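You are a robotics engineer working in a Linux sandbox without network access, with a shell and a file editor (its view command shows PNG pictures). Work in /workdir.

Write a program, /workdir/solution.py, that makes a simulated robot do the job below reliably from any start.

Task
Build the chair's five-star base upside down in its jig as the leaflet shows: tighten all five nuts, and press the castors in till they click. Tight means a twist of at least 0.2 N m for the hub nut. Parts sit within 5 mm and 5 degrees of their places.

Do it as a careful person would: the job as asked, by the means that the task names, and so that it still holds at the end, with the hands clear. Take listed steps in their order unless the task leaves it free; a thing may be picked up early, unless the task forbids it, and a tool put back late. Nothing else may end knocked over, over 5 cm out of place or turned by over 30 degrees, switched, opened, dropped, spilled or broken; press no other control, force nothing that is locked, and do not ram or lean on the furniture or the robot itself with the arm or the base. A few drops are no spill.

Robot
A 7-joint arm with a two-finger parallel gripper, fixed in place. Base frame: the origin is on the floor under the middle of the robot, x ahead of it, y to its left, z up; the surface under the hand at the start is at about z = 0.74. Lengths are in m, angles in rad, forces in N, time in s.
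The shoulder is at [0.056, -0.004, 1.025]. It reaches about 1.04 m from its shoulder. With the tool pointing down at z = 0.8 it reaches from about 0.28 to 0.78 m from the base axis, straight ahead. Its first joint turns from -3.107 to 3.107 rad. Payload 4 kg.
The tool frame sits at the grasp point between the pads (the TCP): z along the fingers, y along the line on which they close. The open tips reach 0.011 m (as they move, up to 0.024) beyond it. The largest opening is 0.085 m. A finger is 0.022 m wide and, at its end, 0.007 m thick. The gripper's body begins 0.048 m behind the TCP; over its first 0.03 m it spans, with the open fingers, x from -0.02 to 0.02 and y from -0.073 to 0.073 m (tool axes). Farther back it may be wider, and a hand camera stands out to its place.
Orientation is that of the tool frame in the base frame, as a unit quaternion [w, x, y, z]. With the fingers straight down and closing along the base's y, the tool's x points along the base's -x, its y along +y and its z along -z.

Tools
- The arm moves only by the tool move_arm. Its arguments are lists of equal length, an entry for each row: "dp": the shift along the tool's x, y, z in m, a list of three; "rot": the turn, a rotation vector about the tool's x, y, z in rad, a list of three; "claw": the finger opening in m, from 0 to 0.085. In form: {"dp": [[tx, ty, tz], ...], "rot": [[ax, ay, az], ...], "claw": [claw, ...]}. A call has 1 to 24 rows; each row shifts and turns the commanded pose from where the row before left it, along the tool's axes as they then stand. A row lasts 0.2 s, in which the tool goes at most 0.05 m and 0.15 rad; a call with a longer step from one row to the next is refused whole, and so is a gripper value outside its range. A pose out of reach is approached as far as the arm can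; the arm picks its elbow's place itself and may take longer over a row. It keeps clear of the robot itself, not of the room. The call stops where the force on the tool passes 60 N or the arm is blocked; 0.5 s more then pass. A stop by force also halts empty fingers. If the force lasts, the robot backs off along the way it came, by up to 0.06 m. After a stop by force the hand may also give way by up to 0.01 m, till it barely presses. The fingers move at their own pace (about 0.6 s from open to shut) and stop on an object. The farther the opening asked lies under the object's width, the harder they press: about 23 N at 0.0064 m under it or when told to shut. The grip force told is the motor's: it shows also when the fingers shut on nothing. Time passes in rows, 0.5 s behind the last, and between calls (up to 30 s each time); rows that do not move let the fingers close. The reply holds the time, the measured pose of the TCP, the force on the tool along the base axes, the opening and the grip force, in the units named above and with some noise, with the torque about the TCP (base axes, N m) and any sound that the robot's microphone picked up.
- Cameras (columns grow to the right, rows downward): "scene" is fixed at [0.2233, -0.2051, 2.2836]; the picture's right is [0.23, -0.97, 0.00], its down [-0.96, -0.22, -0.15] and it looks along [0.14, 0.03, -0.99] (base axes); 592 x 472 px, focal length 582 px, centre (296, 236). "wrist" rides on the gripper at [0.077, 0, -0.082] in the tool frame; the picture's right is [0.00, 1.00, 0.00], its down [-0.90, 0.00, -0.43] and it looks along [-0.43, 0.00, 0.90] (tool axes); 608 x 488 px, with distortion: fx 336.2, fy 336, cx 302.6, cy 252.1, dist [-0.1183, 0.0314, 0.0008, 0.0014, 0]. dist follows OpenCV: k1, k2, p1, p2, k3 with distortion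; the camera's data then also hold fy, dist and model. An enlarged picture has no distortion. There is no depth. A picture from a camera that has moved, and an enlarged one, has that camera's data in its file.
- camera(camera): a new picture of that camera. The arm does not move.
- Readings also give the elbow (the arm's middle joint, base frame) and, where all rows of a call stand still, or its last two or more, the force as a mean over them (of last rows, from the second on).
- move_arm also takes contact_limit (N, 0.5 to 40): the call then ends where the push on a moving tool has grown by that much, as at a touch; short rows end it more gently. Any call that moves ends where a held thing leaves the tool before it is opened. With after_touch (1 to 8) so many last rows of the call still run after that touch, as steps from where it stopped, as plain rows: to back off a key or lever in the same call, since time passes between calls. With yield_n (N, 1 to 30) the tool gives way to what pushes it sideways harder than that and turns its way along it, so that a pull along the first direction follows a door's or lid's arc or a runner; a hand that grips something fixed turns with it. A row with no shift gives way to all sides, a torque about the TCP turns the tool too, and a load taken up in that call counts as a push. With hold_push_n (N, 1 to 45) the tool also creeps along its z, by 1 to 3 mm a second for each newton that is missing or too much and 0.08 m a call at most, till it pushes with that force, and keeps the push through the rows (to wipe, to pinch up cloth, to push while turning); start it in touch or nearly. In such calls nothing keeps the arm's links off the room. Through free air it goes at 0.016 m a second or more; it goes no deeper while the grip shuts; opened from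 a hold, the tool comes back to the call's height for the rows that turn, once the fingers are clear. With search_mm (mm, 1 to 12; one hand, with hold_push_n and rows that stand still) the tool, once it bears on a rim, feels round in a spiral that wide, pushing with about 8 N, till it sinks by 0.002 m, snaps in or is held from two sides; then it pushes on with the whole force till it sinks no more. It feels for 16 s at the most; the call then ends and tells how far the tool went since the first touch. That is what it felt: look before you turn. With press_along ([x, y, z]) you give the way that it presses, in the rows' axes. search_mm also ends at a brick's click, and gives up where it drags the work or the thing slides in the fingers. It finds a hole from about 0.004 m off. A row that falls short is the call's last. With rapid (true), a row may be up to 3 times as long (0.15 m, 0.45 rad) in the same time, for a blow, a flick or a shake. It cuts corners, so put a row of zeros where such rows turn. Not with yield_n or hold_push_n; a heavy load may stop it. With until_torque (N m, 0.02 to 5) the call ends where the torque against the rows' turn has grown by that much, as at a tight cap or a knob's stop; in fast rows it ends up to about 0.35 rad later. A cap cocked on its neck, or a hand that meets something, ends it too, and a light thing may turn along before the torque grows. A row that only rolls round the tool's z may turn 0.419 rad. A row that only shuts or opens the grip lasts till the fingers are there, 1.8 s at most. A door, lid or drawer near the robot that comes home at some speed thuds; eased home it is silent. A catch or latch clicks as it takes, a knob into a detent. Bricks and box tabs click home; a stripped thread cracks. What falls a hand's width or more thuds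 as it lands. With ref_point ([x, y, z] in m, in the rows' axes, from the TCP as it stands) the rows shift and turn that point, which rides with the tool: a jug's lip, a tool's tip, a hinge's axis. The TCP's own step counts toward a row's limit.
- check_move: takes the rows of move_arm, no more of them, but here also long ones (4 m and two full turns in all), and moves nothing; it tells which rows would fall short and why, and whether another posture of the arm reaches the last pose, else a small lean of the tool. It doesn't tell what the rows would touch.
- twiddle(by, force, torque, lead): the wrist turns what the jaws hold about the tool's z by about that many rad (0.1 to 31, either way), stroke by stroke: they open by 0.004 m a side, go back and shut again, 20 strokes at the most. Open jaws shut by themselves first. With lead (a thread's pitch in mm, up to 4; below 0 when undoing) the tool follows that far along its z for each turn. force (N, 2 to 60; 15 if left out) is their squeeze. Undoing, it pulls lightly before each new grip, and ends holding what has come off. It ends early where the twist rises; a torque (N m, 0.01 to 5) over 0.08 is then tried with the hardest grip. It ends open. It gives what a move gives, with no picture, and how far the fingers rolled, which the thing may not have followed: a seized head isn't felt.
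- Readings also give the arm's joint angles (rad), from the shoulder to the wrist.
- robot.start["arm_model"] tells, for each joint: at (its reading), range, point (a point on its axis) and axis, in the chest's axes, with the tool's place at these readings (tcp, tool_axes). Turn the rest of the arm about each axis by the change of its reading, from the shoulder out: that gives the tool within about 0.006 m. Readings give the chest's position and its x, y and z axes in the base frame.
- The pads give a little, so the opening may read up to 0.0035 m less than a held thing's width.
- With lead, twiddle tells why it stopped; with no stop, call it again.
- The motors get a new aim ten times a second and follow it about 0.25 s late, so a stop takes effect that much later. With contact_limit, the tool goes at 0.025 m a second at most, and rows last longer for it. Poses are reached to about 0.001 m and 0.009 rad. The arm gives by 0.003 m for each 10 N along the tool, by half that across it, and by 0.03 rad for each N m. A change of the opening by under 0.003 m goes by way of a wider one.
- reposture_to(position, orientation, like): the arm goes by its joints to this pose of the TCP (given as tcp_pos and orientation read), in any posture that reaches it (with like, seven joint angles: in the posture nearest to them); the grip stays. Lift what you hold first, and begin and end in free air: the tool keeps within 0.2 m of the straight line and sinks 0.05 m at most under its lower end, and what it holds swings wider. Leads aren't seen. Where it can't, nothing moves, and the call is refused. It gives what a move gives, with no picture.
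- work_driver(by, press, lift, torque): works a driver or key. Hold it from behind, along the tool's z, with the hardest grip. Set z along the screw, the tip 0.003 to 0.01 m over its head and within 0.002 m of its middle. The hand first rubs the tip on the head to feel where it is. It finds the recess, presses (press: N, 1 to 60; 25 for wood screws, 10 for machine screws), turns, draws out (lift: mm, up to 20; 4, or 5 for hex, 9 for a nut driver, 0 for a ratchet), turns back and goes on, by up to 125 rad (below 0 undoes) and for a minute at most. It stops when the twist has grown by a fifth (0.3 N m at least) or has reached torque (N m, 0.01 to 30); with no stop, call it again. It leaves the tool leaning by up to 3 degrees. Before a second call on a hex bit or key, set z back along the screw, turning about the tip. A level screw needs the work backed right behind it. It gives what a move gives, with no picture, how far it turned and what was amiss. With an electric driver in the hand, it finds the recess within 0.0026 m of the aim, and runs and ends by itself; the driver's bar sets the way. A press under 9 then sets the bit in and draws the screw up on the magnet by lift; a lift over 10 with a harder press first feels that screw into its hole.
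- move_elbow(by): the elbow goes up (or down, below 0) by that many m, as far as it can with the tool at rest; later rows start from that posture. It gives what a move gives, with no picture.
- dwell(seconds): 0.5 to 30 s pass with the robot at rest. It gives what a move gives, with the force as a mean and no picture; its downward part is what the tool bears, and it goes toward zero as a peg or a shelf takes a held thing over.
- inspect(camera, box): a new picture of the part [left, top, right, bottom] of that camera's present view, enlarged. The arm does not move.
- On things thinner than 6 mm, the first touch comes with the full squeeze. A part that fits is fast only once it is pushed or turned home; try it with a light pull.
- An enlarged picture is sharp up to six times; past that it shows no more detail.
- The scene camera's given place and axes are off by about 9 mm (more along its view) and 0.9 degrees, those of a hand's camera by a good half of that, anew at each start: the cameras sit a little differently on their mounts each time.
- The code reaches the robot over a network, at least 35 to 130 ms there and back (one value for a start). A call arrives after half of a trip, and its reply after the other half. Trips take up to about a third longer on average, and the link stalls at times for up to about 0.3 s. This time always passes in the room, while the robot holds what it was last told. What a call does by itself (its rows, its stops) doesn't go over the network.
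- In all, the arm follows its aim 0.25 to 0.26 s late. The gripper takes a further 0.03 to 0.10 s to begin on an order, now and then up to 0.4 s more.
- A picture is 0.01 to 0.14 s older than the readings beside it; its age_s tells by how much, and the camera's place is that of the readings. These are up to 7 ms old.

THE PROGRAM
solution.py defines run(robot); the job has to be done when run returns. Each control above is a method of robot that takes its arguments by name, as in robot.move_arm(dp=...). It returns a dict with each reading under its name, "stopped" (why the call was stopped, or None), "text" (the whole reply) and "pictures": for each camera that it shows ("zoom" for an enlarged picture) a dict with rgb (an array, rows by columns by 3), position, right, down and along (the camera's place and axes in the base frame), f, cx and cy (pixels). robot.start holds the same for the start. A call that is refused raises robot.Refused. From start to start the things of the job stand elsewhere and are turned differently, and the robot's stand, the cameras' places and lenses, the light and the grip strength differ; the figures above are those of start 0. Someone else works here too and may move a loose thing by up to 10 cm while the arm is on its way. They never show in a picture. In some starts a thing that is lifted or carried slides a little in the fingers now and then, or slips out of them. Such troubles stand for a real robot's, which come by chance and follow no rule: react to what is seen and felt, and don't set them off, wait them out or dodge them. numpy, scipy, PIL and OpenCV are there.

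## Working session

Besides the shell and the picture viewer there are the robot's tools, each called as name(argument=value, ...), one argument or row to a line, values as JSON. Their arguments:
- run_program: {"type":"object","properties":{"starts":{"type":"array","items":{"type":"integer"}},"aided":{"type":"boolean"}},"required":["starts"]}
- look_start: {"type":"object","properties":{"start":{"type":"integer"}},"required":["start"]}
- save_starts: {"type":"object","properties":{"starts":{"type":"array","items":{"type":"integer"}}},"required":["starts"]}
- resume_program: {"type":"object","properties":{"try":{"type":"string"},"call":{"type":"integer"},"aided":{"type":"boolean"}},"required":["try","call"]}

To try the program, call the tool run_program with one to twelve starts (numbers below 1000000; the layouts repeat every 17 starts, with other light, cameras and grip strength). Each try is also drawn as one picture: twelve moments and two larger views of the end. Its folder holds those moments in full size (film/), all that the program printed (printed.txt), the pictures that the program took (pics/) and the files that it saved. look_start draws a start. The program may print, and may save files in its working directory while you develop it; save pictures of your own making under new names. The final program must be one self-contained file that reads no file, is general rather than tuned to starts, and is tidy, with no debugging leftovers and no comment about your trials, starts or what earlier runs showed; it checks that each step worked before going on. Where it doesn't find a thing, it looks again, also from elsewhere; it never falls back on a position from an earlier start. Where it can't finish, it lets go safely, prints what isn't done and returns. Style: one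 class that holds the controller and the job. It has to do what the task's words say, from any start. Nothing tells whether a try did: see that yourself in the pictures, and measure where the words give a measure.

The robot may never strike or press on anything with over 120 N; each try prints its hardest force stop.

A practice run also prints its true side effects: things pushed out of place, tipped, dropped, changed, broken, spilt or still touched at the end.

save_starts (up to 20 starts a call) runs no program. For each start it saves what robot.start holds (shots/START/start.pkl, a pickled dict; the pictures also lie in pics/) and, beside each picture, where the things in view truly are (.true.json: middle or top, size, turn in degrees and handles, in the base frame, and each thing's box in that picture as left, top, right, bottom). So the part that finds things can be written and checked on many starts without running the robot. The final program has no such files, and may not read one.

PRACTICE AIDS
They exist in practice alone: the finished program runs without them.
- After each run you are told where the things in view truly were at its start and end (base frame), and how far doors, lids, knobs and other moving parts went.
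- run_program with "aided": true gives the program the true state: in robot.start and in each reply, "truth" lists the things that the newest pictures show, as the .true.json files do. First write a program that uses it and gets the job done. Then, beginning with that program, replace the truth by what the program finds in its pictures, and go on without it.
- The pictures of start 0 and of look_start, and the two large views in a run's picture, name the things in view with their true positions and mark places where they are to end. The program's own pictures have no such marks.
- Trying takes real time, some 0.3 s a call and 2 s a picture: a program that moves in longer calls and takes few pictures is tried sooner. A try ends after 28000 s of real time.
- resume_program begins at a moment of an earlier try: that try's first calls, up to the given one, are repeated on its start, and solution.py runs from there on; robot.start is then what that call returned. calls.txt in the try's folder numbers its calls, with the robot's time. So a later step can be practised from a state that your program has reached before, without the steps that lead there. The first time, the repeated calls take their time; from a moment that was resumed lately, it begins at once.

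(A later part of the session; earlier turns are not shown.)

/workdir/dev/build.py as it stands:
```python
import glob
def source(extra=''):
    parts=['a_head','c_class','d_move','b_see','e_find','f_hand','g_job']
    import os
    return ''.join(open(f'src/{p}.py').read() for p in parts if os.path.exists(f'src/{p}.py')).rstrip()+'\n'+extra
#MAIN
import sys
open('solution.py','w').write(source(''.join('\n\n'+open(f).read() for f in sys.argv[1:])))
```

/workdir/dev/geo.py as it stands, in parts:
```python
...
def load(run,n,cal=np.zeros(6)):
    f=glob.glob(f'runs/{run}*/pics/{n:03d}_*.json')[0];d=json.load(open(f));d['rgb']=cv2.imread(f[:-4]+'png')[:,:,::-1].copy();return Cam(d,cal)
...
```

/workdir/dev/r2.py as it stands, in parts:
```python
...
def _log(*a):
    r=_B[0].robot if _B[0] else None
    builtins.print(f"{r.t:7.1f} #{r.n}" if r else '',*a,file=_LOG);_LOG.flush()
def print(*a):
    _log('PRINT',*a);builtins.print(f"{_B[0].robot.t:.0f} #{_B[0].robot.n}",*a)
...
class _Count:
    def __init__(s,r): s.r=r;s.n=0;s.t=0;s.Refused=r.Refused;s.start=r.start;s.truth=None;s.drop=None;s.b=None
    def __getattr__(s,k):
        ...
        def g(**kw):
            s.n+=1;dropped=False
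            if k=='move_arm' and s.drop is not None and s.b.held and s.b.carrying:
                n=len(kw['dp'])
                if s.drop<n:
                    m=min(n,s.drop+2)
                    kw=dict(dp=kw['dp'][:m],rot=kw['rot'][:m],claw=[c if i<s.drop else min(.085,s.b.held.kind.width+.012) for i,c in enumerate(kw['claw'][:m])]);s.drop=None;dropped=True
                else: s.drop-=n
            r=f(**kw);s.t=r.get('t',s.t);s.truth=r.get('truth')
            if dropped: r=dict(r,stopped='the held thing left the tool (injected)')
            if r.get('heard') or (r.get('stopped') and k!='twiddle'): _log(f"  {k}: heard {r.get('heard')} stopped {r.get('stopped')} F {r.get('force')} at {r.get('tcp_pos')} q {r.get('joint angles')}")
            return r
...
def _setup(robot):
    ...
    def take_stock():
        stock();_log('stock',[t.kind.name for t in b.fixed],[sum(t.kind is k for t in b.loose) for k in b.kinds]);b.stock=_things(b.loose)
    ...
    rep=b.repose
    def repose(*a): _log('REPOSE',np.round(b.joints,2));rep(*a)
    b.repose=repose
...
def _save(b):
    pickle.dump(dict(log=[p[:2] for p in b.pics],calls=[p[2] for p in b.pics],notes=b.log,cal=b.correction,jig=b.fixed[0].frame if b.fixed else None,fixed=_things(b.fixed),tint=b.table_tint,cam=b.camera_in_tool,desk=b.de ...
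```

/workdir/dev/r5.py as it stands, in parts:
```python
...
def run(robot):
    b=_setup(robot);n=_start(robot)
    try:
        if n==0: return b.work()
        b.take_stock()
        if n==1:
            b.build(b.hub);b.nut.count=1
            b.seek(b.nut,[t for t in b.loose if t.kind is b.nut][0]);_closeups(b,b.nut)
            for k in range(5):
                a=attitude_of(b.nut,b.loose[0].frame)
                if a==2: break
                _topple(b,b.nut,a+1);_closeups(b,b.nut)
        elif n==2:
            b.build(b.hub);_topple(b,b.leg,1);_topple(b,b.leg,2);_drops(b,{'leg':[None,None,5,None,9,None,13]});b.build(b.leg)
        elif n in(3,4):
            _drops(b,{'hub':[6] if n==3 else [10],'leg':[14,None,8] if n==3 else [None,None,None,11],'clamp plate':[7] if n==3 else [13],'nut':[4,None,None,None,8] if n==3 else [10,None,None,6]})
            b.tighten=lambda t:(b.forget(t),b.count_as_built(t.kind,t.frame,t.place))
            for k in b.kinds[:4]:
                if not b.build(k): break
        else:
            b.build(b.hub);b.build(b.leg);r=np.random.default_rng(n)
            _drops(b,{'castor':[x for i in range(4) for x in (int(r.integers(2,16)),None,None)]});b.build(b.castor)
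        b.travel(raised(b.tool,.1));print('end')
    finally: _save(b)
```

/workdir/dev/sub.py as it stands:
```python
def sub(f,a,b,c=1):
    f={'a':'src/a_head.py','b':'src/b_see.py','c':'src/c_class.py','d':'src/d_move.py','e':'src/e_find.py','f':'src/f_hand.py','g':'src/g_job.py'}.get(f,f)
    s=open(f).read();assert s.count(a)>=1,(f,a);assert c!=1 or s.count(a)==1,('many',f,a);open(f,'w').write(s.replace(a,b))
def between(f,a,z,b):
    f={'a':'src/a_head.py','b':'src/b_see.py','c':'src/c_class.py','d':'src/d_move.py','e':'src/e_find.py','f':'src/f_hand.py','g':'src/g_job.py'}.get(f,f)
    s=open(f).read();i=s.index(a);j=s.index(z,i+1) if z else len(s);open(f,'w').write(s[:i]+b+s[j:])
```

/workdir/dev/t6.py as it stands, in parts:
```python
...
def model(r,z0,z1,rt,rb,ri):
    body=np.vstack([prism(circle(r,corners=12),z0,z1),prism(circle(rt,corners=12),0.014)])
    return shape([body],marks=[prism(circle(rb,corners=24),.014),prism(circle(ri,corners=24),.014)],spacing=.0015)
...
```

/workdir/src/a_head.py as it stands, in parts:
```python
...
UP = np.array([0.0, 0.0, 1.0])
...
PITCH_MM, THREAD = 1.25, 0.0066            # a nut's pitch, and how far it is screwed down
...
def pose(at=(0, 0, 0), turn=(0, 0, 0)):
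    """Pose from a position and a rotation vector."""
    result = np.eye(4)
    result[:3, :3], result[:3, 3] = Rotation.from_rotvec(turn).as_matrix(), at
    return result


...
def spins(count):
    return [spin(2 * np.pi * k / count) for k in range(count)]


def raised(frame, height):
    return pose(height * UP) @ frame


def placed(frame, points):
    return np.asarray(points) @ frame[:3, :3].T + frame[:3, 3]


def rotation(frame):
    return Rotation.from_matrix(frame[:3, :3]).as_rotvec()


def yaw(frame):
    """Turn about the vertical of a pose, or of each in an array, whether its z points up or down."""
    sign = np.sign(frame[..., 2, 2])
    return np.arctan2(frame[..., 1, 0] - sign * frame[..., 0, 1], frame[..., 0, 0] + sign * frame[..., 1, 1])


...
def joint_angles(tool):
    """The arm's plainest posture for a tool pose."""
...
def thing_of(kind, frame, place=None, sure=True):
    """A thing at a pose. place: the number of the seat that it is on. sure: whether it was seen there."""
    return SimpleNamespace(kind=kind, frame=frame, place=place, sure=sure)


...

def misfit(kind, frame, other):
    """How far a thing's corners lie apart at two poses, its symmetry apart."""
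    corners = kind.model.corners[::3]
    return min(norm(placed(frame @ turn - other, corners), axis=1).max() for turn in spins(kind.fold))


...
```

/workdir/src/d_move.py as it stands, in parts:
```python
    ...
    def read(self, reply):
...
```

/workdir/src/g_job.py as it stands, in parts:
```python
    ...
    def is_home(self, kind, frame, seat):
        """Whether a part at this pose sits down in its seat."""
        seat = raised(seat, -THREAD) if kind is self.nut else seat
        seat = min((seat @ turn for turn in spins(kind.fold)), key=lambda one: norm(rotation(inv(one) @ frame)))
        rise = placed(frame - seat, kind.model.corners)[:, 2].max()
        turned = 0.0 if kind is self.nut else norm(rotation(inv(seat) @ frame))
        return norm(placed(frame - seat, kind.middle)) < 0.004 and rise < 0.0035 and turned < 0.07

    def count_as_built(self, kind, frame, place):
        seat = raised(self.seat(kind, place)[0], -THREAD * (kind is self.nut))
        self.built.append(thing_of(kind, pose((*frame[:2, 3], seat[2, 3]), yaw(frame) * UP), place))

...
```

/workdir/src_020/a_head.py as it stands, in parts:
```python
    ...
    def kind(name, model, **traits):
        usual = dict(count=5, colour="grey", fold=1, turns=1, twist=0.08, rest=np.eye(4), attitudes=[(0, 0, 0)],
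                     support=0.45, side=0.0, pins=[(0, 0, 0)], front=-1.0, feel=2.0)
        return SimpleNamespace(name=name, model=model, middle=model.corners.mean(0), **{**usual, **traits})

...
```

run_program(
  starts=[1,3],
  aided=true,
)

```text
start 1: the program ran to its end; ended at 359 s after 176 calls; force stops 0; side effects: none; picture: runs/021_start1/film.png
truly, at the start (base frame, m): base hub middle [0.714, -0.505, 0.769], turned -118.0 degrees; clamp plate middle [0.483, -0.634, 0.751], turned -85.0 degrees; chair leg middle [0.353, 0.34, 0.759], turned 87.0 degrees; chair leg middle [0.448, 0.337, 0.759], turned 87.0 degrees; chair leg middle [0.521, 0.273, 0.759], turned 91.0 degrees; chair leg middle [0.614, 0.27, 0.759], turned 97.0 degrees; chair leg middle [0.737, 0.243, 0.759], turned 60.0 degrees; hub nut middle [0.413, 0.03, 0.747], turned -100.0 degrees; twin castor middle [0.33, -0.367, 0.791], turned -5.0 degrees; hub nut middle [0.293, 0.018, 0.747], turned -126.0 degrees; twin castor middle [0.33, -0.445, 0.791], turned 0.0 degrees; hub nut middle [0.384, -0.025, 0.747], turned -101.0 degrees; twin castor middle [0.33, -0.523, 0.791], turned 5.0 degrees; hub nut middle [0.394, 0.162, 0.747], turned -69.0 degrees; twin castor middle [0.33, -0.607, 0.791], turned -5.0 degrees; hub nut middle [0.296, 0.251, 0.747], turned -78.0 degrees
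truly, at the end (base frame, m): base hub middle [0.572, -0.157, 0.781], turned -18.0 degrees; clamp plate middle [0.483, -0.634, 0.751], turned -85.0 degrees; chair leg middle [0.353, 0.34, 0.759], turned 87.0 degrees; chair leg middle [0.448, 0.337, 0.759], turned 87.0 degrees; chair leg middle [0.521, 0.273, 0.759], turned 91.0 degrees; chair leg middle [0.614, 0.27, 0.759], turned 97.0 degrees; chair leg middle [0.737, 0.243, 0.759], turned 60.0 degrees; hub nut middle [0.413, 0.03, 0.747], turned -100.0 degrees; twin castor middle [0.33, -0.367, 0.791], turned -5.0 degrees; hub nut middle [0.293, 0.018, 0.747], turned -126.0 degrees; twin castor middle [0.33, -0.445, 0.791], turned 0.0 degrees; hub nut middle [0.384, -0.025, 0.747], turned -101.0 degrees; twin castor middle [0.33, -0.523, 0.791], turned 5.0 degrees; hub nut middle [0.389, 0.147, 0.747], turned -108.0 degrees; twin castor middle [0.33, -0.607, 0.791], turned -5.0 degrees; hub nut middle [0.296, 0.251, 0.747], turned -78.0 degrees
359 #176 end

start 3: the program ran to its end; ended at 2031 s after 1021 calls; force stops 0; side effects: star leg4 is still touched; picture: runs/021_start3/film.png
truly, at the start (base frame, m): base hub middle [0.699, -0.484, 0.769], turned -72.0 degrees; clamp plate middle [0.481, -0.608, 0.751], turned -96.0 degrees; chair leg middle [0.362, 0.307, 0.759], turned 89.0 degrees; chair leg middle [0.464, 0.307, 0.759], turned 85.0 degrees; chair leg middle [0.527, 0.317, 0.759], turned 87.0 degrees; chair leg middle [0.603, 0.325, 0.759], turned 99.0 degrees; chair leg middle [0.736, 0.287, 0.759], turned 86.0 degrees; hub nut middle [0.354, -0.073, 0.747], turned -100.0 degrees; twin castor middle [0.33, -0.367, 0.791], turned -5.0 degrees; hub nut middle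 [0.384, 0.03, 0.747], turned -67.0 degrees; twin castor middle [0.33, -0.445, 0.791], turned 0.0 degrees; hub nut middle [0.434, 0.018, 0.747], turned -88.0 degrees; twin castor middle [0.33, -0.523, 0.791], turned 5.0 degrees; hub nut middle [0.334, 0.02, 0.747], turned -68.0 degrees; twin castor middle [0.33, -0.607, 0.791], turned -5.0 degrees; hub nut middle [0.32, 0.122, 0.747], turned -114.0 degrees
truly, at the end (base frame, m): base hub middle [0.572, -0.158, 0.781], turned -19.0 degrees; clamp plate middle [0.481, -0.608, 0.751], turned -96.0 degrees; chair leg middle [0.362, 0.307, 0.759], turned 89.0 degrees; chair leg middle [0.464, 0.307, 0.759], turned 85.0 degrees; chair leg middle [0.527, 0.317, 0.759], turned 87.0 degrees; chair leg middle [0.603, 0.325, 0.759], turned 99.0 degrees; chair leg middle [0.527, -0.178, 0.909], turned 173.0 degrees; hub nut middle [0.354, -0.073, 0.747], turned -100.0 degrees; twin castor middle [0.33, -0.367, 0.791], turned -5.0 degrees; hub nut middle [0.384, 0.03, 0.747], turned -67.0 degrees; twin castor middle [0.33, -0.445, 0.791], turned 0.0 degrees; hub nut middle [0.434, 0.018, 0.747], turned -88.0 degrees; twin castor middle [0.33, -0.523, 0.791], turned 5.0 degrees; hub nut middle [0.334, 0.02, 0.747], turned -68.0 degrees; twin castor middle [0.33, -0.607, 0.791], turned -5.0 degrees; hub nut middle [0.32, 0.122, 0.747], turned -114.0 degrees
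90 #35 hub: the hub slipped out of the fingers
213 #96 leg: the leg is no longer where it was seen
280 #124 leg: the leg slipped out of the fingers
549 #216 leg: the leg slipped out of the fingers
647 #273 leg: the leg stuck on its way down
754 #330 leg: the leg stuck on its way down
862 #389 leg: the leg stuck on its way down
963 #439 leg: the leg stuck on its way down
1066 #493 leg: the leg stuck on its way down
1174 #554 leg: the leg stuck on its way down
1279 #609 leg: the leg stuck on its way down
1398 #678 leg: the leg stuck on its way down
1497 #725 leg: the leg stuck on its way down
1604 #784 leg: the leg stuck on its way down
1711 #841 leg: the leg stuck on its way down
1823 #908 leg: the leg stuck on its way down
1923 #960 leg: the leg stuck on its way down
2029 #1020 leg: the leg stuck on its way down
2030 #1021 end
```

```bash
cd /workdir; grep -v -e ' lead ' runs/021_start1/log.txt | cut -c1-230; echo; grep -v -e ' lead ' runs/021_start3/log.txt | cut -c1-230 | head -62
```

```text
   57.0 #25 stock ['jig', "jig's fittings", 'leaflet', 'rack'] [1, 5, 1, 5, 5]
   81.0 #28 pick    hub    d [ 0.4 -0.3  0. ] r [0.    0.    0.002] 0.86 w 0.0727 
   81.0 #28 PLAN hub at [ 0.721 -0.509  0.77 ] att 0 cost 0.07 place 0 pinch [0.    0.    0.032] lean 0.48 -> att 0 at [ 0.574 -0.15   0.782] lean 0.48
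   94.5 #36 REPOSE [-0.92  0.85 -0.61  1.61 -0.05  0.69  1.51]
   99.2 #40 grip    hub    d [-0.1 -0.5  0.9] r [-0.017  0.035  0.038] 0.84 w 0.0559 
  114.8 #50 low     hub    d [-0.1  0.4 -0.5] r [-0.002  0.002 -0.001] -5.87 w 0.0559 
  126.4 #57 review  hub    d [-0.3  0.1 -0.3] r [-0.004  0.002 -0.001] 0.78 w 0.0721 
  151.6 #71 locate  nut    d [  0.4  -0.1 -10.2] r [ 0.01  -0.006 -1.461] 0.8 w 0.0852 at [0.394 0.162 0.748] tilt 1 yaw -84 att 0 TRUTH [0.394, 0.162, 0.747] 0 -69.0
  173.8 #83 pick    nut    d [0.4 0.1 0. ] r [ 0.    -0.    -0.008] 0.78 w 0.0385 
  173.8 #83 PLAN nut at [0.394 0.162 0.748] att 0 cost 0.25 place None pinch [0.    0.    0.009] lean 0.54 -> att 1 at [0.389 0.147 0.753] lean 0.82
  206.0 #101 REPOSE [ 0.23  0.67 -1.47  2.13  1.03  1.55  2.23]
  234.5 #116 locate  nut    d [ 6.9 -3.8  2.2] r [ 0.917 -1.563 -1.584] 0.85 w 0.0855 at [0.386 0.148 0.753] tilt 89 yaw -119 att 1 TRUTH [0.386, 0.148, 0.753] 90 -120.0
  267.0 #128 pick    nut    d [-0.8 -0.1  0. ] r [ 0.    -0.019 -0.   ] 0.86 w 0.0377 
  267.0 #128 PLAN nut at [0.385 0.148 0.753] att 1 cost 0.16 place None pinch [0.    0.    0.009] lean 0.54 -> att 2 at [0.389 0.147 0.756] lean 1.04
  331.8 #166 locate  nut    d [ 0.6 -4.3  3.7] r [ 0.055  3.127 -0.017] 0.8 w 0.0854 at [0.389 0.147 0.748] tilt 179 yaw 178 att 2 TRUTH [0.389, 0.147, 0.747] 180 -108.0
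  358.9 #176 PRINT end

   55.6 #25 stock ['jig', "jig's fittings", 'leaflet', 'rack'] [1, 5, 1, 5, 5]
   78.8 #28 pick    hub    d [-0.4  1.4  0. ] r [0.    0.    0.001] 0.78 w 0.0719 
   78.8 #28 PLAN hub at [ 0.706 -0.482  0.77 ] att 0 cost 0.05 place 0 pinch [0.    0.    0.032] lean 0.36 -> att 0 at [ 0.575 -0.151  0.782] lean 0.36
   90.4 #35   move_arm: heard None stopped the held thing left the tool (injected) F [-1.2, -0.1, 2.3] at [0.6536, -0.2897, 0.8247] q [-0.747, 0.881, -0.422, 1.395, 0.335, 0.593, 0.141]
   90.4 #35 PRINT hub: the hub slipped out of the fingers
  121.3 #51 locate  hub    d [ -9.1 -17.5   7.5] r [-0.233 -0.092  2.627] 0.8 w 0.0852 at [ 0.659 -0.308  0.783] tilt 11 yaw 151 att 0 TRUTH [0.653, -0.313, 0.782] 10 -47.0
  139.8 #54 pick    hub    d [0.  0.1 0. ] r [ 0.  0. -0.] 0.82 w 0.0724 
  139.8 #54 PLAN hub at [ 0.659 -0.308  0.783] att 0 cost 0.01 place 0 pinch [0.    0.    0.032] lean 0.13 -> att 0 at [ 0.575 -0.151  0.782] lean 0.06
  153.9 #66 grip    hub    d [0.1 0.5 0.1] r [-0.002  0.003 -0.005] 0.78 w 0.0576 
  174.3 #82 low     hub    d [-0.4 -0.4 -0.6] r [ 0.001  0.    -0.001] -4.81 w 0.0576 
  180.3 #85 REPOSE [ 0.29  1.4   1.97  1.37  1.68 -2.05 -3.06]
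  204.6 #92 review  hub    d [-0.8 -0.6 -0.6] r [0.001 0.005 0.001] 0.76 w 0.0725 
  212.9 #96 pick    leg    d [-2.9  0.8  0. ] r [ 0.     0.    -0.022] 0.03 w 0.0424 
  212.9 #96 PRINT leg: the leg is no longer where it was seen
  238.6 #111 locate  leg    d [ -1.6 -77.9 -30.6] r [-0.    -0.     1.525] 0.72 w 0.0853 at [0.802 0.28  0.759] tilt 0 yaw 87 att 0 TRUTH [0.802, 0.281, 0.759] 0 87.0
  265.3 #114 pick    leg    d [0.2 1.1 0. ] r [-0.  0. -0.] 0.76 w 0.0425 
  265.3 #114 PLAN leg at [0.802 0.281 0.759] att 0 cost 1.00 place 2 pinch [0.1   0.    0.016] lean 0.25 -> att 0 at [ 0.526 -0.177  0.78 ] lean 0.12
  279.5 #124   move_arm: heard None stopped the held thing left the tool (injected) F [-0.7, 0.3, -0.4] at [0.6239, -0.1037, 0.8595] q [-0.37, 0.881, -0.293, 1.145, 0.136, 1.232, -0.37]
  279.5 #124 PRINT leg: the leg slipped out of the fingers
  308.4 #140 locate  leg    d [ 55.7 -53.6  -1.9] r [0.562 2.044 1.74 ] 0.56 w 0.0852 at [ 0.674 -0.042  0.762] tilt 98 yaw 149 att 2 TRUTH [0.675, -0.04, 0.765] 90 147.0
  337.6 #143 pick    leg    d [ 3.  -3.3  0. ] r [ 0.    -0.012  0.002] 0.52 w 0.0427 
  341.3 #145 pick    leg    d [ 1.2 -0.6  0. ] r [ 0.    -0.001  0.   ] 0.55 w 0.0427 
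  341.3 #145 PLAN leg at [ 0.679 -0.045  0.762] att 2 cost 0.73 place None pinch [0.078 0.    0.014] lean 0.90 -> att 1 at [0.654 0.084 0.857] lean 0.71
  393.1 #175 locate  leg    d [-57.5  80.6  34.8] r [-1.825  1.034 -1.309] 0.27 w 0.0852 at [0.617 0.149 0.845] tilt 107 yaw -59 att 3 TRUTH [0.654, 0.085, 0.857] 90 -3.0
  430.2 #183 locate  leg    d [130.8  -6.5  -5.7] r [ 0.518 -1.911 -1.885] 0.36 w 0.0852 at [ 0.701 -0.031  0.767] tilt 90 yaw -150 att 2 TRUTH [0.654, 0.085, 0.857] 90 -3.0
  466.3 #191 locate  leg    d [-14.2  -0.9 -14.1] r [-2.246 -0.051 -2.145] 0.55 w 0.0852 at [0.664 0.084 0.857] tilt 93 yaw 3 att 1 TRUTH [0.654, 0.085, 0.857] 90 -3.0
  502.2 #199 locate  leg    d [   8.7   -0.2 -101.6] r [-0.023 -1.569 -0.022] 0.62 w 0.0852 at [0.654 0.085 0.858] tilt 90 yaw -2 att 1 TRUTH [0.654, 0.085, 0.857] 90 -3.0
  532.9 #202 pick    leg    d [-0.4 -0.7  0. ] r [-0.043  0.    -0.   ] 0.68 w 0.0421 
  532.9 #202 PLAN leg at [0.653 0.085 0.858] att 1 cost 0.18 place None pinch [0.078 0.    0.016] lean 0.72 -> att 0 at [0.654 0.084 0.762] lean 0.85
  548.9 #216   move_arm: heard None stopped the held thing left the tool (injected) F [-0.2, 0.3, -0.4] at [0.6522, 0.087, 0.8764] q [-0.075, 0.707, -0.129, 1.477, -0.281, 0.766, -2.025]
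  548.9 #216 PRINT leg: the leg slipped out of the fingers
  576.4 #232 locate  leg    d [-56.8 -46.2 -30. ] r [0.    0.    0.685] 0.66 w 0.0848 at [0.743 0.163 0.76 ] tilt 0 yaw 39 att 0 TRUTH [0.744, 0.164, 0.759] 0 39.0
  601.4 #235 pick    leg    d [-0.1 -0.1  0. ] r [ 0.     0.    -0.002] 0.79 w 0.0420 
  601.4 #235 PLAN leg at [0.743 0.163 0.76 ] att 0 cost 0.68 place 2 pinch [0.1   0.    0.016] lean 0.12 -> att 0 at [ 0.526 -0.177  0.78 ] lean 0.12
  617.9 #248 grip    leg    d [-2.2  0.7  2.3] r [ 0.    -0.021  0.008] 0.62 w 0.0271 
  617.9 #248 base    hub    d [ 0.1 -0.2  0. ] r [ 0.     0.    -0.005] 0.82 w 0.0271 
  639.1 #267 grip    leg    d [0.1 0.4 1.9] r [ 0.     0.008 -0.002] 0.65 w 0.0271 
  641.3 #268   move_arm: heard None stopped stopped in row 6: the force on the tool changed by as much as was asked; the commanded pose now lies on the row's line, as far along as the tool got F [0.1, -0.3, -1.4] at [0.5315, -0.17
  643.5 #270   move_arm: heard None stopped stopped in row 2: the force on the tool changed by as much as was asked; the commanded pose now lies on the row's line, as far along as the tool got F [-0.1, 1.3, -2.5] at [0.5314, -0.17
  645.6 #272   move_arm: heard None stopped stopped in row 2: the force on the tool changed by as much as was asked; the commanded pose now lies on the row's line, as far along as the tool got F [-0.3, 0.0, -2.0] at [0.5315, -0.17
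  646.8 #273 PRINT leg: the leg stuck on its way down
  687.3 #296 locate  leg    d [ 41.2  72.5 -30.7] r [-0.004  0.007 -2.097] 0.7 w 0.0850 at [0.654 0.084 0.759] tilt 0 yaw -120 att 0 TRUTH [0.654, 0.085, 0.759] 0 -120.0
  715.3 #299 pick    leg    d [-0.1  0.4  0. ] r [ 0.    -0.     0.001] 0.67 w 0.0418 
  715.3 #299 PLAN leg at [0.654 0.085 0.759] att 0 cost 0.61 place 2 pinch [0.1   0.    0.016] lean 0.06 -> att 0 at [ 0.526 -0.178  0.78 ] lean 0.06
  729.5 #311 grip    leg    d [-0.   0.2  1.6] r [ 0.001 -0.012 -0.003] 0.66 w 0.0272 
  729.5 #311 base    hub    d [ 0.1 -0.1  0. ] r [0. 0. 0.] 0.78 w 0.0272 
  745.8 #324 grip    leg    d [-0.2  0.2 -0.1] r [0.    0.005 0.   ] 0.62 w 0.0272 
  748.0 #325   move_arm: heard None stopped stopped in row 6: the force on the tool changed by as much as was asked; the commanded pose now lies on the row's line, as far along as the tool got F [-0.3, 0.7, -2.0] at [0.5282, -0.17
  750.2 #327   move_arm: heard None stopped stopped in row 3: the force on the tool changed by as much as was asked; the commanded pose now lies on the row's line, as far along as the tool got F [-0.5, 0.4, -1.3] at [0.5294, -0.17
  752.4 #329   move_arm: heard None stopped stopped in row 2: the force on the tool changed by as much as was asked; the commanded pose now lies on the row's line, as far along as the tool got F [-0.2, -0.5, -2.4] at [0.5286, -0.1
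  753.5 #330 PRINT leg: the leg stuck on its way down
  793.4 #352 locate  leg    d [ 40.1  72.6 -30. ] r [-0.   -0.   -2.09] 0.67 w 0.0847 at [0.654 0.084 0.76 ] tilt 0 yaw -120 att 0 TRUTH [0.654, 0.085, 0.759] 0 -120.0
  820.5 #355 pick    leg    d [0.  0.1 0. ] r [ 0.  0. -0.] 0.68 w 0.0418 
  820.5 #355 PLAN leg at [0.654 0.084 0.76 ] att 0 cost 0.62 place 2 pinch [0.1   0.    0.016] lean 0.12 -> att 0 at [ 0.526 -0.178  0.78 ] lean 0.12
  838.0 #370 grip    leg    d [ 0.9  1.3 -1.3] r [0.    0.014 0.005] 0.64 w 0.0271 
  838.0 #370 base    hub    d [ 0. -0.  0.] r [ 0.     0.    -0.002] 0.77 w 0.0271 
  854.6 #383 grip    leg    d [-0.1  0.1 -0.2] r [-0.     0.004  0.001] 0.62 w 0.0271 
  856.9 #384   move_arm: heard None stopped stopped in row 7: the force on the tool changed by as much as was asked; the commanded pose now lies on the row's line, as far along as the tool got F [0.9, -0.3, -2.8] at [0.529, -0.177
  859.0 #386   move_arm: heard None stopped stopped in row 2: the force on the tool changed by as much as was asked; the commanded pose now lies on the row's line, as far along as the tool got F [0.4, 0.0, -3.2] at [0.5293, -0.178
  861.2 #388   move_arm: heard None stopped stopped in row 3: the force on the tool changed by as much as was asked; the commanded pose now lies on the row's line, as far along as the tool got F [0.6, 0.0, -1.8] at [0.5288, -0.177
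  862.4 #389 PRINT leg: the leg stuck on its way down
  904.1 #412 locate  leg    d [ 39.3  72.4 -30. ] r [-0.    -0.    -2.087] 0.68 w 0.0850 at [0.653 0.084 0.76 ] tilt 0 yaw -120 att 0 TRUTH [0.653, 0.084, 0.759] 0 -119.0
```

View /workdir/runs/021_start3/film.png

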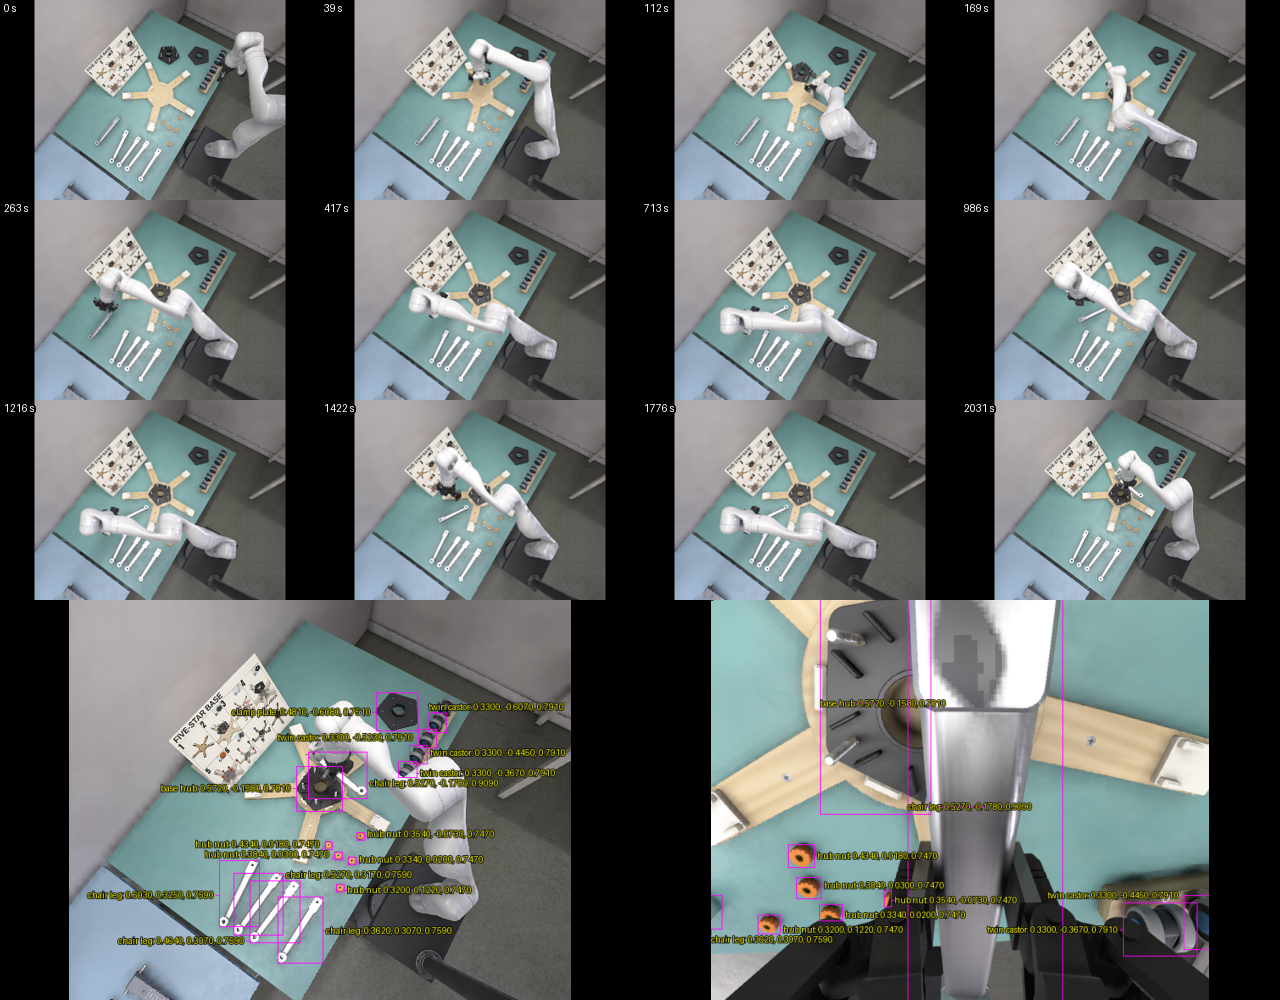

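```bash
cd /workdir && export OMP_NUM_THREADS=1 OPENBLAS_NUM_THREADS=1 && python3 - <<'E'
exec(open('dev/sub.py').read())
sub('a','''def misfit(kind, frame, other):
    """How far a thing's corners lie apart at two poses, its symmetry apart."""
    corners = kind.model.corners[::3]
    return min(norm(placed(frame @ turn - other, corners), axis=1).max() for turn in spins(kind.fold))
''','''def matched(kind, frame, other):
    """Of the poses in which a thing looks the same as in this one, the nearest to the other."""
    return min((frame @ turn for turn in spins(kind.fold)), key=lambda one: norm(one - other))


def misfit(kind, frame, other):
    """How far a thing's corners lie apart at two poses, its symmetry apart."""
    return norm(placed(matched(kind, frame, other) - other, kind.model.corners), axis=1).max()
''')
sub('g','''        seat = raised(seat, -THREAD) if kind is self.nut else seat
        seat = min((seat @ turn for turn in spins(kind.fold)), key=lambda one: norm(rotation(inv(one) @ frame)))
''','''        seat = matched(kind, raised(seat, -THREAD * (kind is self.nut)), frame)
''')
sub('g','''        self.built.append(thing_of(kind, pose((*frame[:2, 3], seat[2, 3]), yaw(frame) * UP), place))''','''        self.built.append(thing_of(kind, pose((*frame[:2, 3], seat[2, 3]), yaw(matched(kind, frame, seat)) * UP), place))''')
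sub('dev/r2.py',"def repose(*a): _log('REPOSE',np.round(b.joints,2));rep(*a)","def repose(*a): e=inv(b.tool)@a[0];_log('REPOSE',np.round(b.joints,2),'want',np.round(joint_angles(a[0]),2),'err',e[:3,3],rotation(e));rep(*a)")
sub('dev/r2.py',"r=f(**kw);s.t=r.get('t',s.t);","""if s.t>s.limit: raise SystemExit('sim time limit')
            r=f(**kw);s.trace.append((s.n,k,r.get('t'),r.get('tcp_pos'),r.get('orientation'),r.get('joint angles'),r.get('force'),r.get('width'),kw if k!='camera' else None,r.get('text') if k=='move_arm' else None));s.t=r.get('t',s.t);""")
sub('dev/r2.py',"s.drop=None;s.b=None","s.drop=None;s.b=None;s.trace=[];s.limit=4500")
sub('dev/r2.py',"dict(log=[p","dict(trace=b.robot.trace,log=[p")
sub('dev/r5.py',"        b.take_stock()\n","        b.take_stock();b.robot.limit=200\n")
sub('dev/r5.py',"    finally: _save(b)","    except SystemExit as e: print(e)\n    finally: _save(b)")
E
python3 dev/build.py dev/hash.py dev/r2.py dev/r5.py; ls runs/021_start1/pics | grep zoom
```

```text
092_zoom.json
092_zoom.png
095_zoom.json
095_zoom.png
098_zoom.json
098_zoom.png
143_zoom.json
143_zoom.png
146_zoom.json
146_zoom.png
149_zoom.json
149_zoom.png
198_zoom.json
198_zoom.png
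201_zoom.json
201_zoom.png
204_zoom.json
204_zoom.png
```

run_program(
  starts=[1,3],
  aided=true,
)

```text
start 1: the program ran to its end; ended at 203 s after 103 calls; force stops 0; side effects: star nut3 is still touched; picture: runs/022_start1/film.png
truly, at the start (base frame, m): base hub middle [0.714, -0.505, 0.769], turned -118.0 degrees; clamp plate middle [0.483, -0.634, 0.751], turned -85.0 degrees; chair leg middle [0.353, 0.34, 0.759], turned 87.0 degrees; chair leg middle [0.448, 0.337, 0.759], turned 87.0 degrees; chair leg middle [0.521, 0.273, 0.759], turned 91.0 degrees; chair leg middle [0.614, 0.27, 0.759], turned 97.0 degrees; chair leg middle [0.737, 0.243, 0.759], turned 60.0 degrees; hub nut middle [0.413, 0.03, 0.747], turned -100.0 degrees; twin castor middle [0.33, -0.367, 0.791], turned -5.0 degrees; hub nut middle [0.293, 0.018, 0.747], turned -126.0 degrees; twin castor middle [0.33, -0.445, 0.791], turned 0.0 degrees; hub nut middle [0.384, -0.025, 0.747], turned -101.0 degrees; twin castor middle [0.33, -0.523, 0.791], turned 5.0 degrees; hub nut middle [0.394, 0.162, 0.747], turned -69.0 degrees; twin castor middle [0.33, -0.607, 0.791], turned -5.0 degrees; hub nut middle [0.296, 0.251, 0.747], turned -78.0 degrees
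truly, at the end (base frame, m): base hub middle [0.572, -0.156, 0.781], turned -18.0 degrees; clamp plate middle [0.483, -0.634, 0.751], turned -85.0 degrees; chair leg middle [0.353, 0.34, 0.759], turned 87.0 degrees; chair leg middle [0.448, 0.337, 0.759], turned 87.0 degrees; chair leg middle [0.521, 0.273, 0.759], turned 91.0 degrees; chair leg middle [0.614, 0.27, 0.759], turned 97.0 degrees; chair leg middle [0.737, 0.243, 0.759], turned 60.0 degrees; hub nut middle [0.413, 0.03, 0.747], turned -100.0 degrees; twin castor middle [0.33, -0.367, 0.791], turned -5.0 degrees; hub nut middle [0.293, 0.018, 0.747], turned -126.0 degrees; twin castor middle [0.33, -0.445, 0.791], turned 0.0 degrees; hub nut middle [0.384, -0.025, 0.747], turned -101.0 degrees; twin castor middle [0.33, -0.523, 0.791], turned 5.0 degrees; hub nut middle [0.389, 0.146, 0.783], turned 18.0 degrees; twin castor middle [0.33, -0.607, 0.791], turned -5.0 degrees; twin castor middle [0.33, -0.685, 0.791], turned 0.0 degrees
203 #104 sim time limit

start 3: the program ran to its end; ended at 201 s after 93 calls; force stops 0; side effects: none; picture: runs/022_start3/film.png
truly, at the start (base frame, m): base hub middle [0.699, -0.484, 0.769], turned -72.0 degrees; clamp plate middle [0.481, -0.608, 0.751], turned -96.0 degrees; chair leg middle [0.362, 0.307, 0.759], turned 89.0 degrees; chair leg middle [0.464, 0.307, 0.759], turned 85.0 degrees; chair leg middle [0.527, 0.317, 0.759], turned 87.0 degrees; chair leg middle [0.603, 0.325, 0.759], turned 99.0 degrees; chair leg middle [0.736, 0.287, 0.759], turned 86.0 degrees; hub nut middle [0.354, -0.073, 0.747], turned -100.0 degrees; twin castor middle [0.33, -0.367, 0.791], turned -5.0 degrees; hub nut middle [0.384, 0.03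, 0.747], turned -67.0 degrees; twin castor middle [0.33, -0.445, 0.791], turned 0.0 degrees; hub nut middle [0.434, 0.018, 0.747], turned -88.0 degrees; twin castor middle [0.33, -0.523, 0.791], turned 5.0 degrees; hub nut middle [0.334, 0.02, 0.747], turned -68.0 degrees; twin castor middle [0.33, -0.607, 0.791], turned -5.0 degrees; hub nut middle [0.32, 0.122, 0.747], turned -114.0 degrees
truly, at the end (base frame, m): base hub middle [0.573, -0.158, 0.781], turned -18.0 degrees; clamp plate middle [0.481, -0.608, 0.751], turned -96.0 degrees; chair leg middle [0.362, 0.307, 0.759], turned 89.0 degrees; chair leg middle [0.464, 0.307, 0.759], turned 85.0 degrees; chair leg middle [0.527, 0.317, 0.759], turned 87.0 degrees; chair leg middle [0.603, 0.325, 0.759], turned 99.0 degrees; chair leg middle [0.736, 0.287, 0.759], turned 86.0 degrees; hub nut middle [0.354, -0.073, 0.747], turned -100.0 degrees; twin castor middle [0.33, -0.367, 0.791], turned -5.0 degrees; hub nut middle [0.384, 0.03, 0.747], turned -67.0 degrees; twin castor middle [0.33, -0.445, 0.791], turned 0.0 degrees; hub nut middle [0.434, 0.018, 0.747], turned -88.0 degrees; twin castor middle [0.33, -0.523, 0.791], turned 5.0 degrees; hub nut middle [0.334, 0.02, 0.747], turned -68.0 degrees; twin castor middle [0.33, -0.607, 0.791], turned -5.0 degrees; hub nut middle [0.32, 0.122, 0.747], turned -114.0 degrees
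93 #38 hub: the hub slipped out of the fingers
201 #94 sim time limit
```

```bash
cd /workdir; cat > dev/tr.py <<'E'
import sys,pickle,numpy as np
np.set_printoptions(precision=3,suppress=True,linewidth=200)
st=pickle.load(open(f'runs/{sys.argv[1]}/state.pkl','rb'))
for n,k,t,p,q,j,F,w,kw,text in st['trace']:
    if int(sys.argv[2])<=n<=int(sys.argv[3]) and k!='camera':
        print(n,k[:4],t,np.array(p),np.array(j).round(2),F,w,len(kw.get('dp',[])),np.sum(kw['dp'],0) if 'dp' in kw else '',np.sum(kw['rot'],0) if 'dp' in kw else '', text if len(sys.argv)>4 else '')
E
grep -h REPOSE runs/022_start*/log.txt; python3 dev/tr.py 022_start1 1 42;  python3 dev/tr.py 022_start3 76 93
```

```text
  185.9 #90 REPOSE [ 0.3   1.43  2.    1.4   1.65 -2.05 -3.06] want [-0.29  0.61  0.    1.32 -0.05  1.21 -1.48] err [-0.006  -0.0028 -0.0505] [ 0.029  -0.0127  0.7179]
1 move 4.8 [ 0.379 -0.439  1.133] [-0.58  0.66  0.7   0.73 -0.22  1.84 -1.52] [0.8, 0.4, -0.2] 0.0852 13 [ 0.233 -0.283 -0.118] [ 0.052  0.2   -0.518] 
3 move 7.4 [ 0.549 -0.232  1.133] [-0.11  0.64  0.59  0.75 -0.14  1.83 -1.55] [-0.1, 0.8, -0.5] 0.0852 9 [-0.263  0.039 -0.054] [ 0.102 -0.    -0.493] 
5 move 10.2 [0.603 0.032 1.135] [ 0.34  0.64  0.47  0.71 -0.08  1.84 -1.59] [-0.5, 0.5, 0.9] 0.0852 9 [-0.263  0.037 -0.055] [ 0.1   -0.004 -0.486] 
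7 move 12.8 [0.518 0.286 1.134] [ 0.81  0.62  0.35  0.75  0.    1.82 -1.63] [-1.0, -0.6, -0.1] 0.0852 9 [-0.263  0.04  -0.051] [ 0.099  0.005 -0.494] 
9 move 15.6 [0.327 0.474 1.135] [ 1.25  0.63  0.23  0.71  0.07  1.84 -1.67] [-0.1, -0.7, -1.1] 0.0852 9 [-0.263  0.034 -0.054] [ 0.096 -0.006 -0.482] 
11 move 21.7 [ 0.466 -0.124  0.979] [ 0.09  0.11  0.44  2.08 -0.11  0.57  0.11] [-0.3, 0.2, 0.1] 0.0852 20 [0.322 0.448 0.244] [ 0.097  0.2   -0.312] 
13 move 26.8 [ 0.599 -0.137  0.882] [ 0.17  0.83  0.81  1.36 -0.61  1.21 -2.  ] [1.1, 0.9, -0.7] 0.0852 21 [ 0.002 -0.098  0.107] [-0.473 -0.397  2.334] 
15 move 30.2 [ 0.559 -0.088  0.885] [ 0.44  0.69  0.71  1.62 -0.16  0.91 -1.27] [-0.2, 1.0, -0.3] 0.0852 13 [-0.017  0.056 -0.007] [ 0.178  0.303 -1.178] 
17 move 34.5 [ 0.599 -0.146  0.962] [-0.16  0.84  0.13  0.88  0.03  1.65  0.55] [0.1, 0.2, 1.2] 0.0852 17 [ 0.059  0.018 -0.071] [ 0.051 -0.548 -1.777] 
19 move 37.6 [ 0.555 -0.198  0.884] [-0.48  0.68 -0.18  1.43  0.13  1.04  1.58] [-0.1, 0.0, -0.3] 0.0852 11 [-0.052  0.008  0.087] [-0.129  0.246 -0.991] 
21 move 40.6 [ 0.593 -0.186  0.919] [-0.58  0.82 -0.45  1.12  0.27  1.35  2.48] [-0.9, -1.1, -0.1] 0.0852 11 [ 0.006  0.039 -0.037] [ 0.048  0.106 -0.998] 
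23 move 54.7 [ 0.457 -0.415  0.981] [-0.65  0.66  0.31  1.15 -0.19  1.32  0.18] [-0.5, -0.6, -0.1] 0.0852 24 [-0.193  0.041 -0.073] [-0.203 -0.079  3.053] 
24 move 58.5 [ 0.319 -0.522  1.018] [-0.8   0.75  0.73  0.97 -0.47  1.57 -1.31] [-0.3, 0.6, 0.5] 0.0852 16 [ 0.106  0.115 -0.035] [-0.033 -0.041  1.939] 
26 move 77.5 [ 0.319 -0.521  1.018] [-0.8   0.75  0.73  0.97 -0.47  1.57 -1.31] [-0.1, -0.1, 0.0] 0.0725 1 [0. 0. 0.] [0. 0. 0.] 
27 move 81.7 [ 0.697 -0.475  0.844] [-0.42  1.08  0.41  0.88 -0.25  0.78 -0.27] [-0.1, -0.3, -1.0] 0.0725 17 [-0.18  -0.339  0.148] [ 0.41   0.476 -1.672] 
29 move 82.6 [ 0.706 -0.488  0.825] [-0.45  1.13  0.4   0.81 -0.26  0.78 -0.26] [0.1, -0.3, 1.7] 0.0725 1 [0.003 0.001 0.025] [ 0.004  0.    -0.   ] 
30 move 85.4 [ 0.717 -0.506  0.777] [-0.49  1.26  0.4   0.67 -0.26  0.8  -0.29] [-0.4, -0.1, -0.9] 0.0725 2 [-0.002  0.     0.05 ] [-0.004 -0.     0.002] 
31 move 86.1 [ 0.718 -0.506  0.779] [-0.48  1.25  0.4   0.68 -0.26  0.79 -0.29] [0.4, -0.3, 0.1] 0.0725 1 [ 0.001 -0.001 -0.001] [-0.001  0.002 -0.002] 
32 move 87.6 [ 0.718 -0.505  0.78 ] [-0.48  1.25  0.4   0.69 -0.26  0.79 -0.29] [0.1, 1.4, -0.7] 0.058 1 [0. 0. 0.] [0. 0. 0.] 
33 move 88.6 [ 0.718 -0.506  0.78 ] [-0.48  1.25  0.4   0.68 -0.26  0.79 -0.29] [-0.4, -1.2, 0.1] 0.058 2 [0. 0. 0.] [0. 0. 0.] 
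34 move 90.4 [ 0.712 -0.502  0.785] [-0.48  1.25  0.4   0.66 -0.25  0.84 -0.29] [-0.2, 0.2, -5.1] 0.058 4 [ 0.014  0.    -0.027] [-0.  0. -0.] 
35 move 94.8 [ 0.571 -0.152  0.816] [-0.95  0.86 -0.65  1.7   0.02  0.56  1.29] [-1.0, 0.2, -6.6] 0.058 18 [-0.154 -0.306 -0.116] [ 0.799  0.039 -1.554] 
37 move 96.6 [ 0.572 -0.152  0.801] [-0.94  0.88 -0.63  1.71  0.04  0.53  1.29] [0.5, 0.5, -5.1] 0.058 2 [-0.006  0.001  0.014] [-0.005 -0.005 -0.001] 
38 move 97.3 [ 0.572 -0.152  0.801] [-0.94  0.88 -0.63  1.71  0.04  0.53  1.29] [0.3, 0.6, -6.8] 0.058 1 [ 0.001 -0.    -0.   ] [0.001 0.003 0.001] 
39 move 98.1 [ 0.573 -0.152  0.802] [-0.94  0.88 -0.64  1.71  0.03  0.53  1.3 ] [0.8, 1.0, -5.9] 0.058 1 [ 0. -0. -0.] [0.001 0.003 0.001] 
40 move 98.9 [ 0.572 -0.151  0.8  ] [-0.94  0.89 -0.63  1.7   0.03  0.53  1.29] [-0.3, 1.2, -6.5] 0.058 1 [-0.001 -0.     0.001] [ 0.002 -0.003  0.   ] 
41 move 99.7 [ 0.572 -0.152  0.801] [-0.94  0.88 -0.64  1.71  0.03  0.52  1.29] [0.3, 0.4, -6.3] 0.058 1 [ 0.     0.    -0.001] [-0.003 -0.001 -0.003] 
42 move 100.4 [ 0.572 -0.152  0.801] [-0.94  0.88 -0.63  1.71  0.03  0.53  1.3 ] [0.4, -1.2, -7.1] 0.058 1 [0. 0. 0.] [ 0.002  0.    -0.   ] 
76 move 164.9 [ 0.576 -0.151  0.802] [ 0.21  0.98  0.94  1.49  2.3  -1.13 -2.39] [0.0, 0.5, -6.1] 0.0574 1 [-0.     0.    -0.001] [-0.001 -0.003 -0.001] 
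77 move 165.7 [ 0.576 -0.149  0.803] [ 0.22  0.97  0.95  1.5   2.3  -1.12 -2.39] [-0.2, -0.3, -5.5] 0.0574 1 [ 0.    -0.001 -0.   ] [-0.001  0.006 -0.001] 
78 move 166.8 [ 0.576 -0.15   0.802] [ 0.22  0.98  0.95  1.5   2.3  -1.12 -2.38] [-0.5, -0.5, -6.9] 0.0574 1 [0.    0.    0.001] [-0.001 -0.003 -0.001] 
79 move 167.5 [ 0.576 -0.15   0.803] [ 0.22  0.98  0.95  1.5   2.3  -1.12 -2.39] [0.3, -0.3, -5.7] 0.0574 1 [ 0. -0. -0.] [0.004 0.002 0.005] 
80 move 169.7 [ 0.576 -0.15   0.803] [ 0.22  0.98  0.95  1.5   2.3  -1.12 -2.39] [-0.1, 0.0, -6.1] 0.0574 8 [0. 0. 0.] [0. 0. 0.] 
81 move 171.4 [ 0.576 -0.15   0.801] [ 0.21  0.98  0.94  1.51  2.29 -1.11 -2.38] [0.7, 0.9, -6.2] 0.0574 6 [0.    0.    0.002] [0.002 0.001 0.002] 
82 move 173.2 [ 0.576 -0.15   0.799] [ 0.21  0.98  0.94  1.5   2.29 -1.12 -2.38] [-0.4, -0.7, -7.1] 0.0574 6 [0.    0.    0.001] [-0.002 -0.004 -0.003] 
83 move 174.9 [ 0.576 -0.151  0.799] [ 0.21  0.98  0.94  1.5   2.29 -1.12 -2.38] [-0.7, -0.2, -6.1] 0.0574 6 [0.    0.    0.001] [-0.    -0.    -0.001] 
84 move 176.7 [ 0.577 -0.151  0.796] [ 0.21  0.99  0.94  1.5   2.29 -1.11 -2.38] [-0.5, -0.4, -5.9] 0.0574 6 [-0.    -0.001  0.002] [-0.    -0.    -0.001] 
85 move 178.5 [ 0.576 -0.15   0.795] [ 0.21  0.99  0.94  1.51  2.29 -1.11 -2.38] [0.2, 0.4, -7.4] 0.0574 6 [-0.    -0.     0.001] [ 0.001 -0.    -0.001] 
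86 move 179.2 [ 0.576 -0.15   0.795] [ 0.21  0.99  0.94  1.51  2.29 -1.11 -2.38] [-0.9, 0.9, -6.1] 0.0574 1 [0. 0. 0.] [ 0.001 -0.001 -0.001] 
87 move 180.6 [ 0.576 -0.151  0.793] [ 0.21  0.99  0.94  1.51  2.28 -1.1  -2.38] [0.5, 0.0, -6.5] 0.0574 4 [0.    0.    0.002] [-0.    -0.    -0.001] 
88 move 181.5 [ 0.576 -0.151  0.793] [ 0.2   0.99  0.94  1.5   2.29 -1.12 -2.38] [-0.7, 0.4, -0.7] 0.0721 1 [0. 0. 0.] [0. 0. 0.] 
89 move 182.7 [ 0.576 -0.151  0.832] [ 0.22  0.94  0.98  1.47  2.33 -1.19 -2.41] [0.0, -0.3, 0.9] 0.0721 3 [ 0.    0.   -0.04] [-0.  0.  0.] 
90 move 185.9 [ 0.576 -0.141  0.897] [ 0.3   1.43  2.    1.4   1.65 -2.05 -3.06] [0.0, -0.5, 0.4] 0.0721 15 [-0.013 -0.009 -0.115] [ 0.042 -0.026  1.628] 
91 move 186.8 [ 0.576 -0.143  0.922] [ 0.3   1.38  2.01  1.37  1.68 -2.06 -3.06] [0.9, -0.5, 0.0] 0.0721 5 [-0.004 -0.    -0.121] [ 0. -0.  0.] 
92 repo 200.0 [ 0.576 -0.137  1.018] [-0.27  0.56  0.03  1.18 -0.06  1.4  -1.48] [0.5, 0.5, 0.0] 0.0721 0   
93 move 201.2 [ 0.575 -0.137  0.948] [-0.27  0.61  0.03  1.33 -0.08  1.21 -1.46] [1.1, -0.3, -0.7] 0.0721 3 [ 0.003 -0.     0.07 ] [ 0.001 -0.003  0.004] 
```

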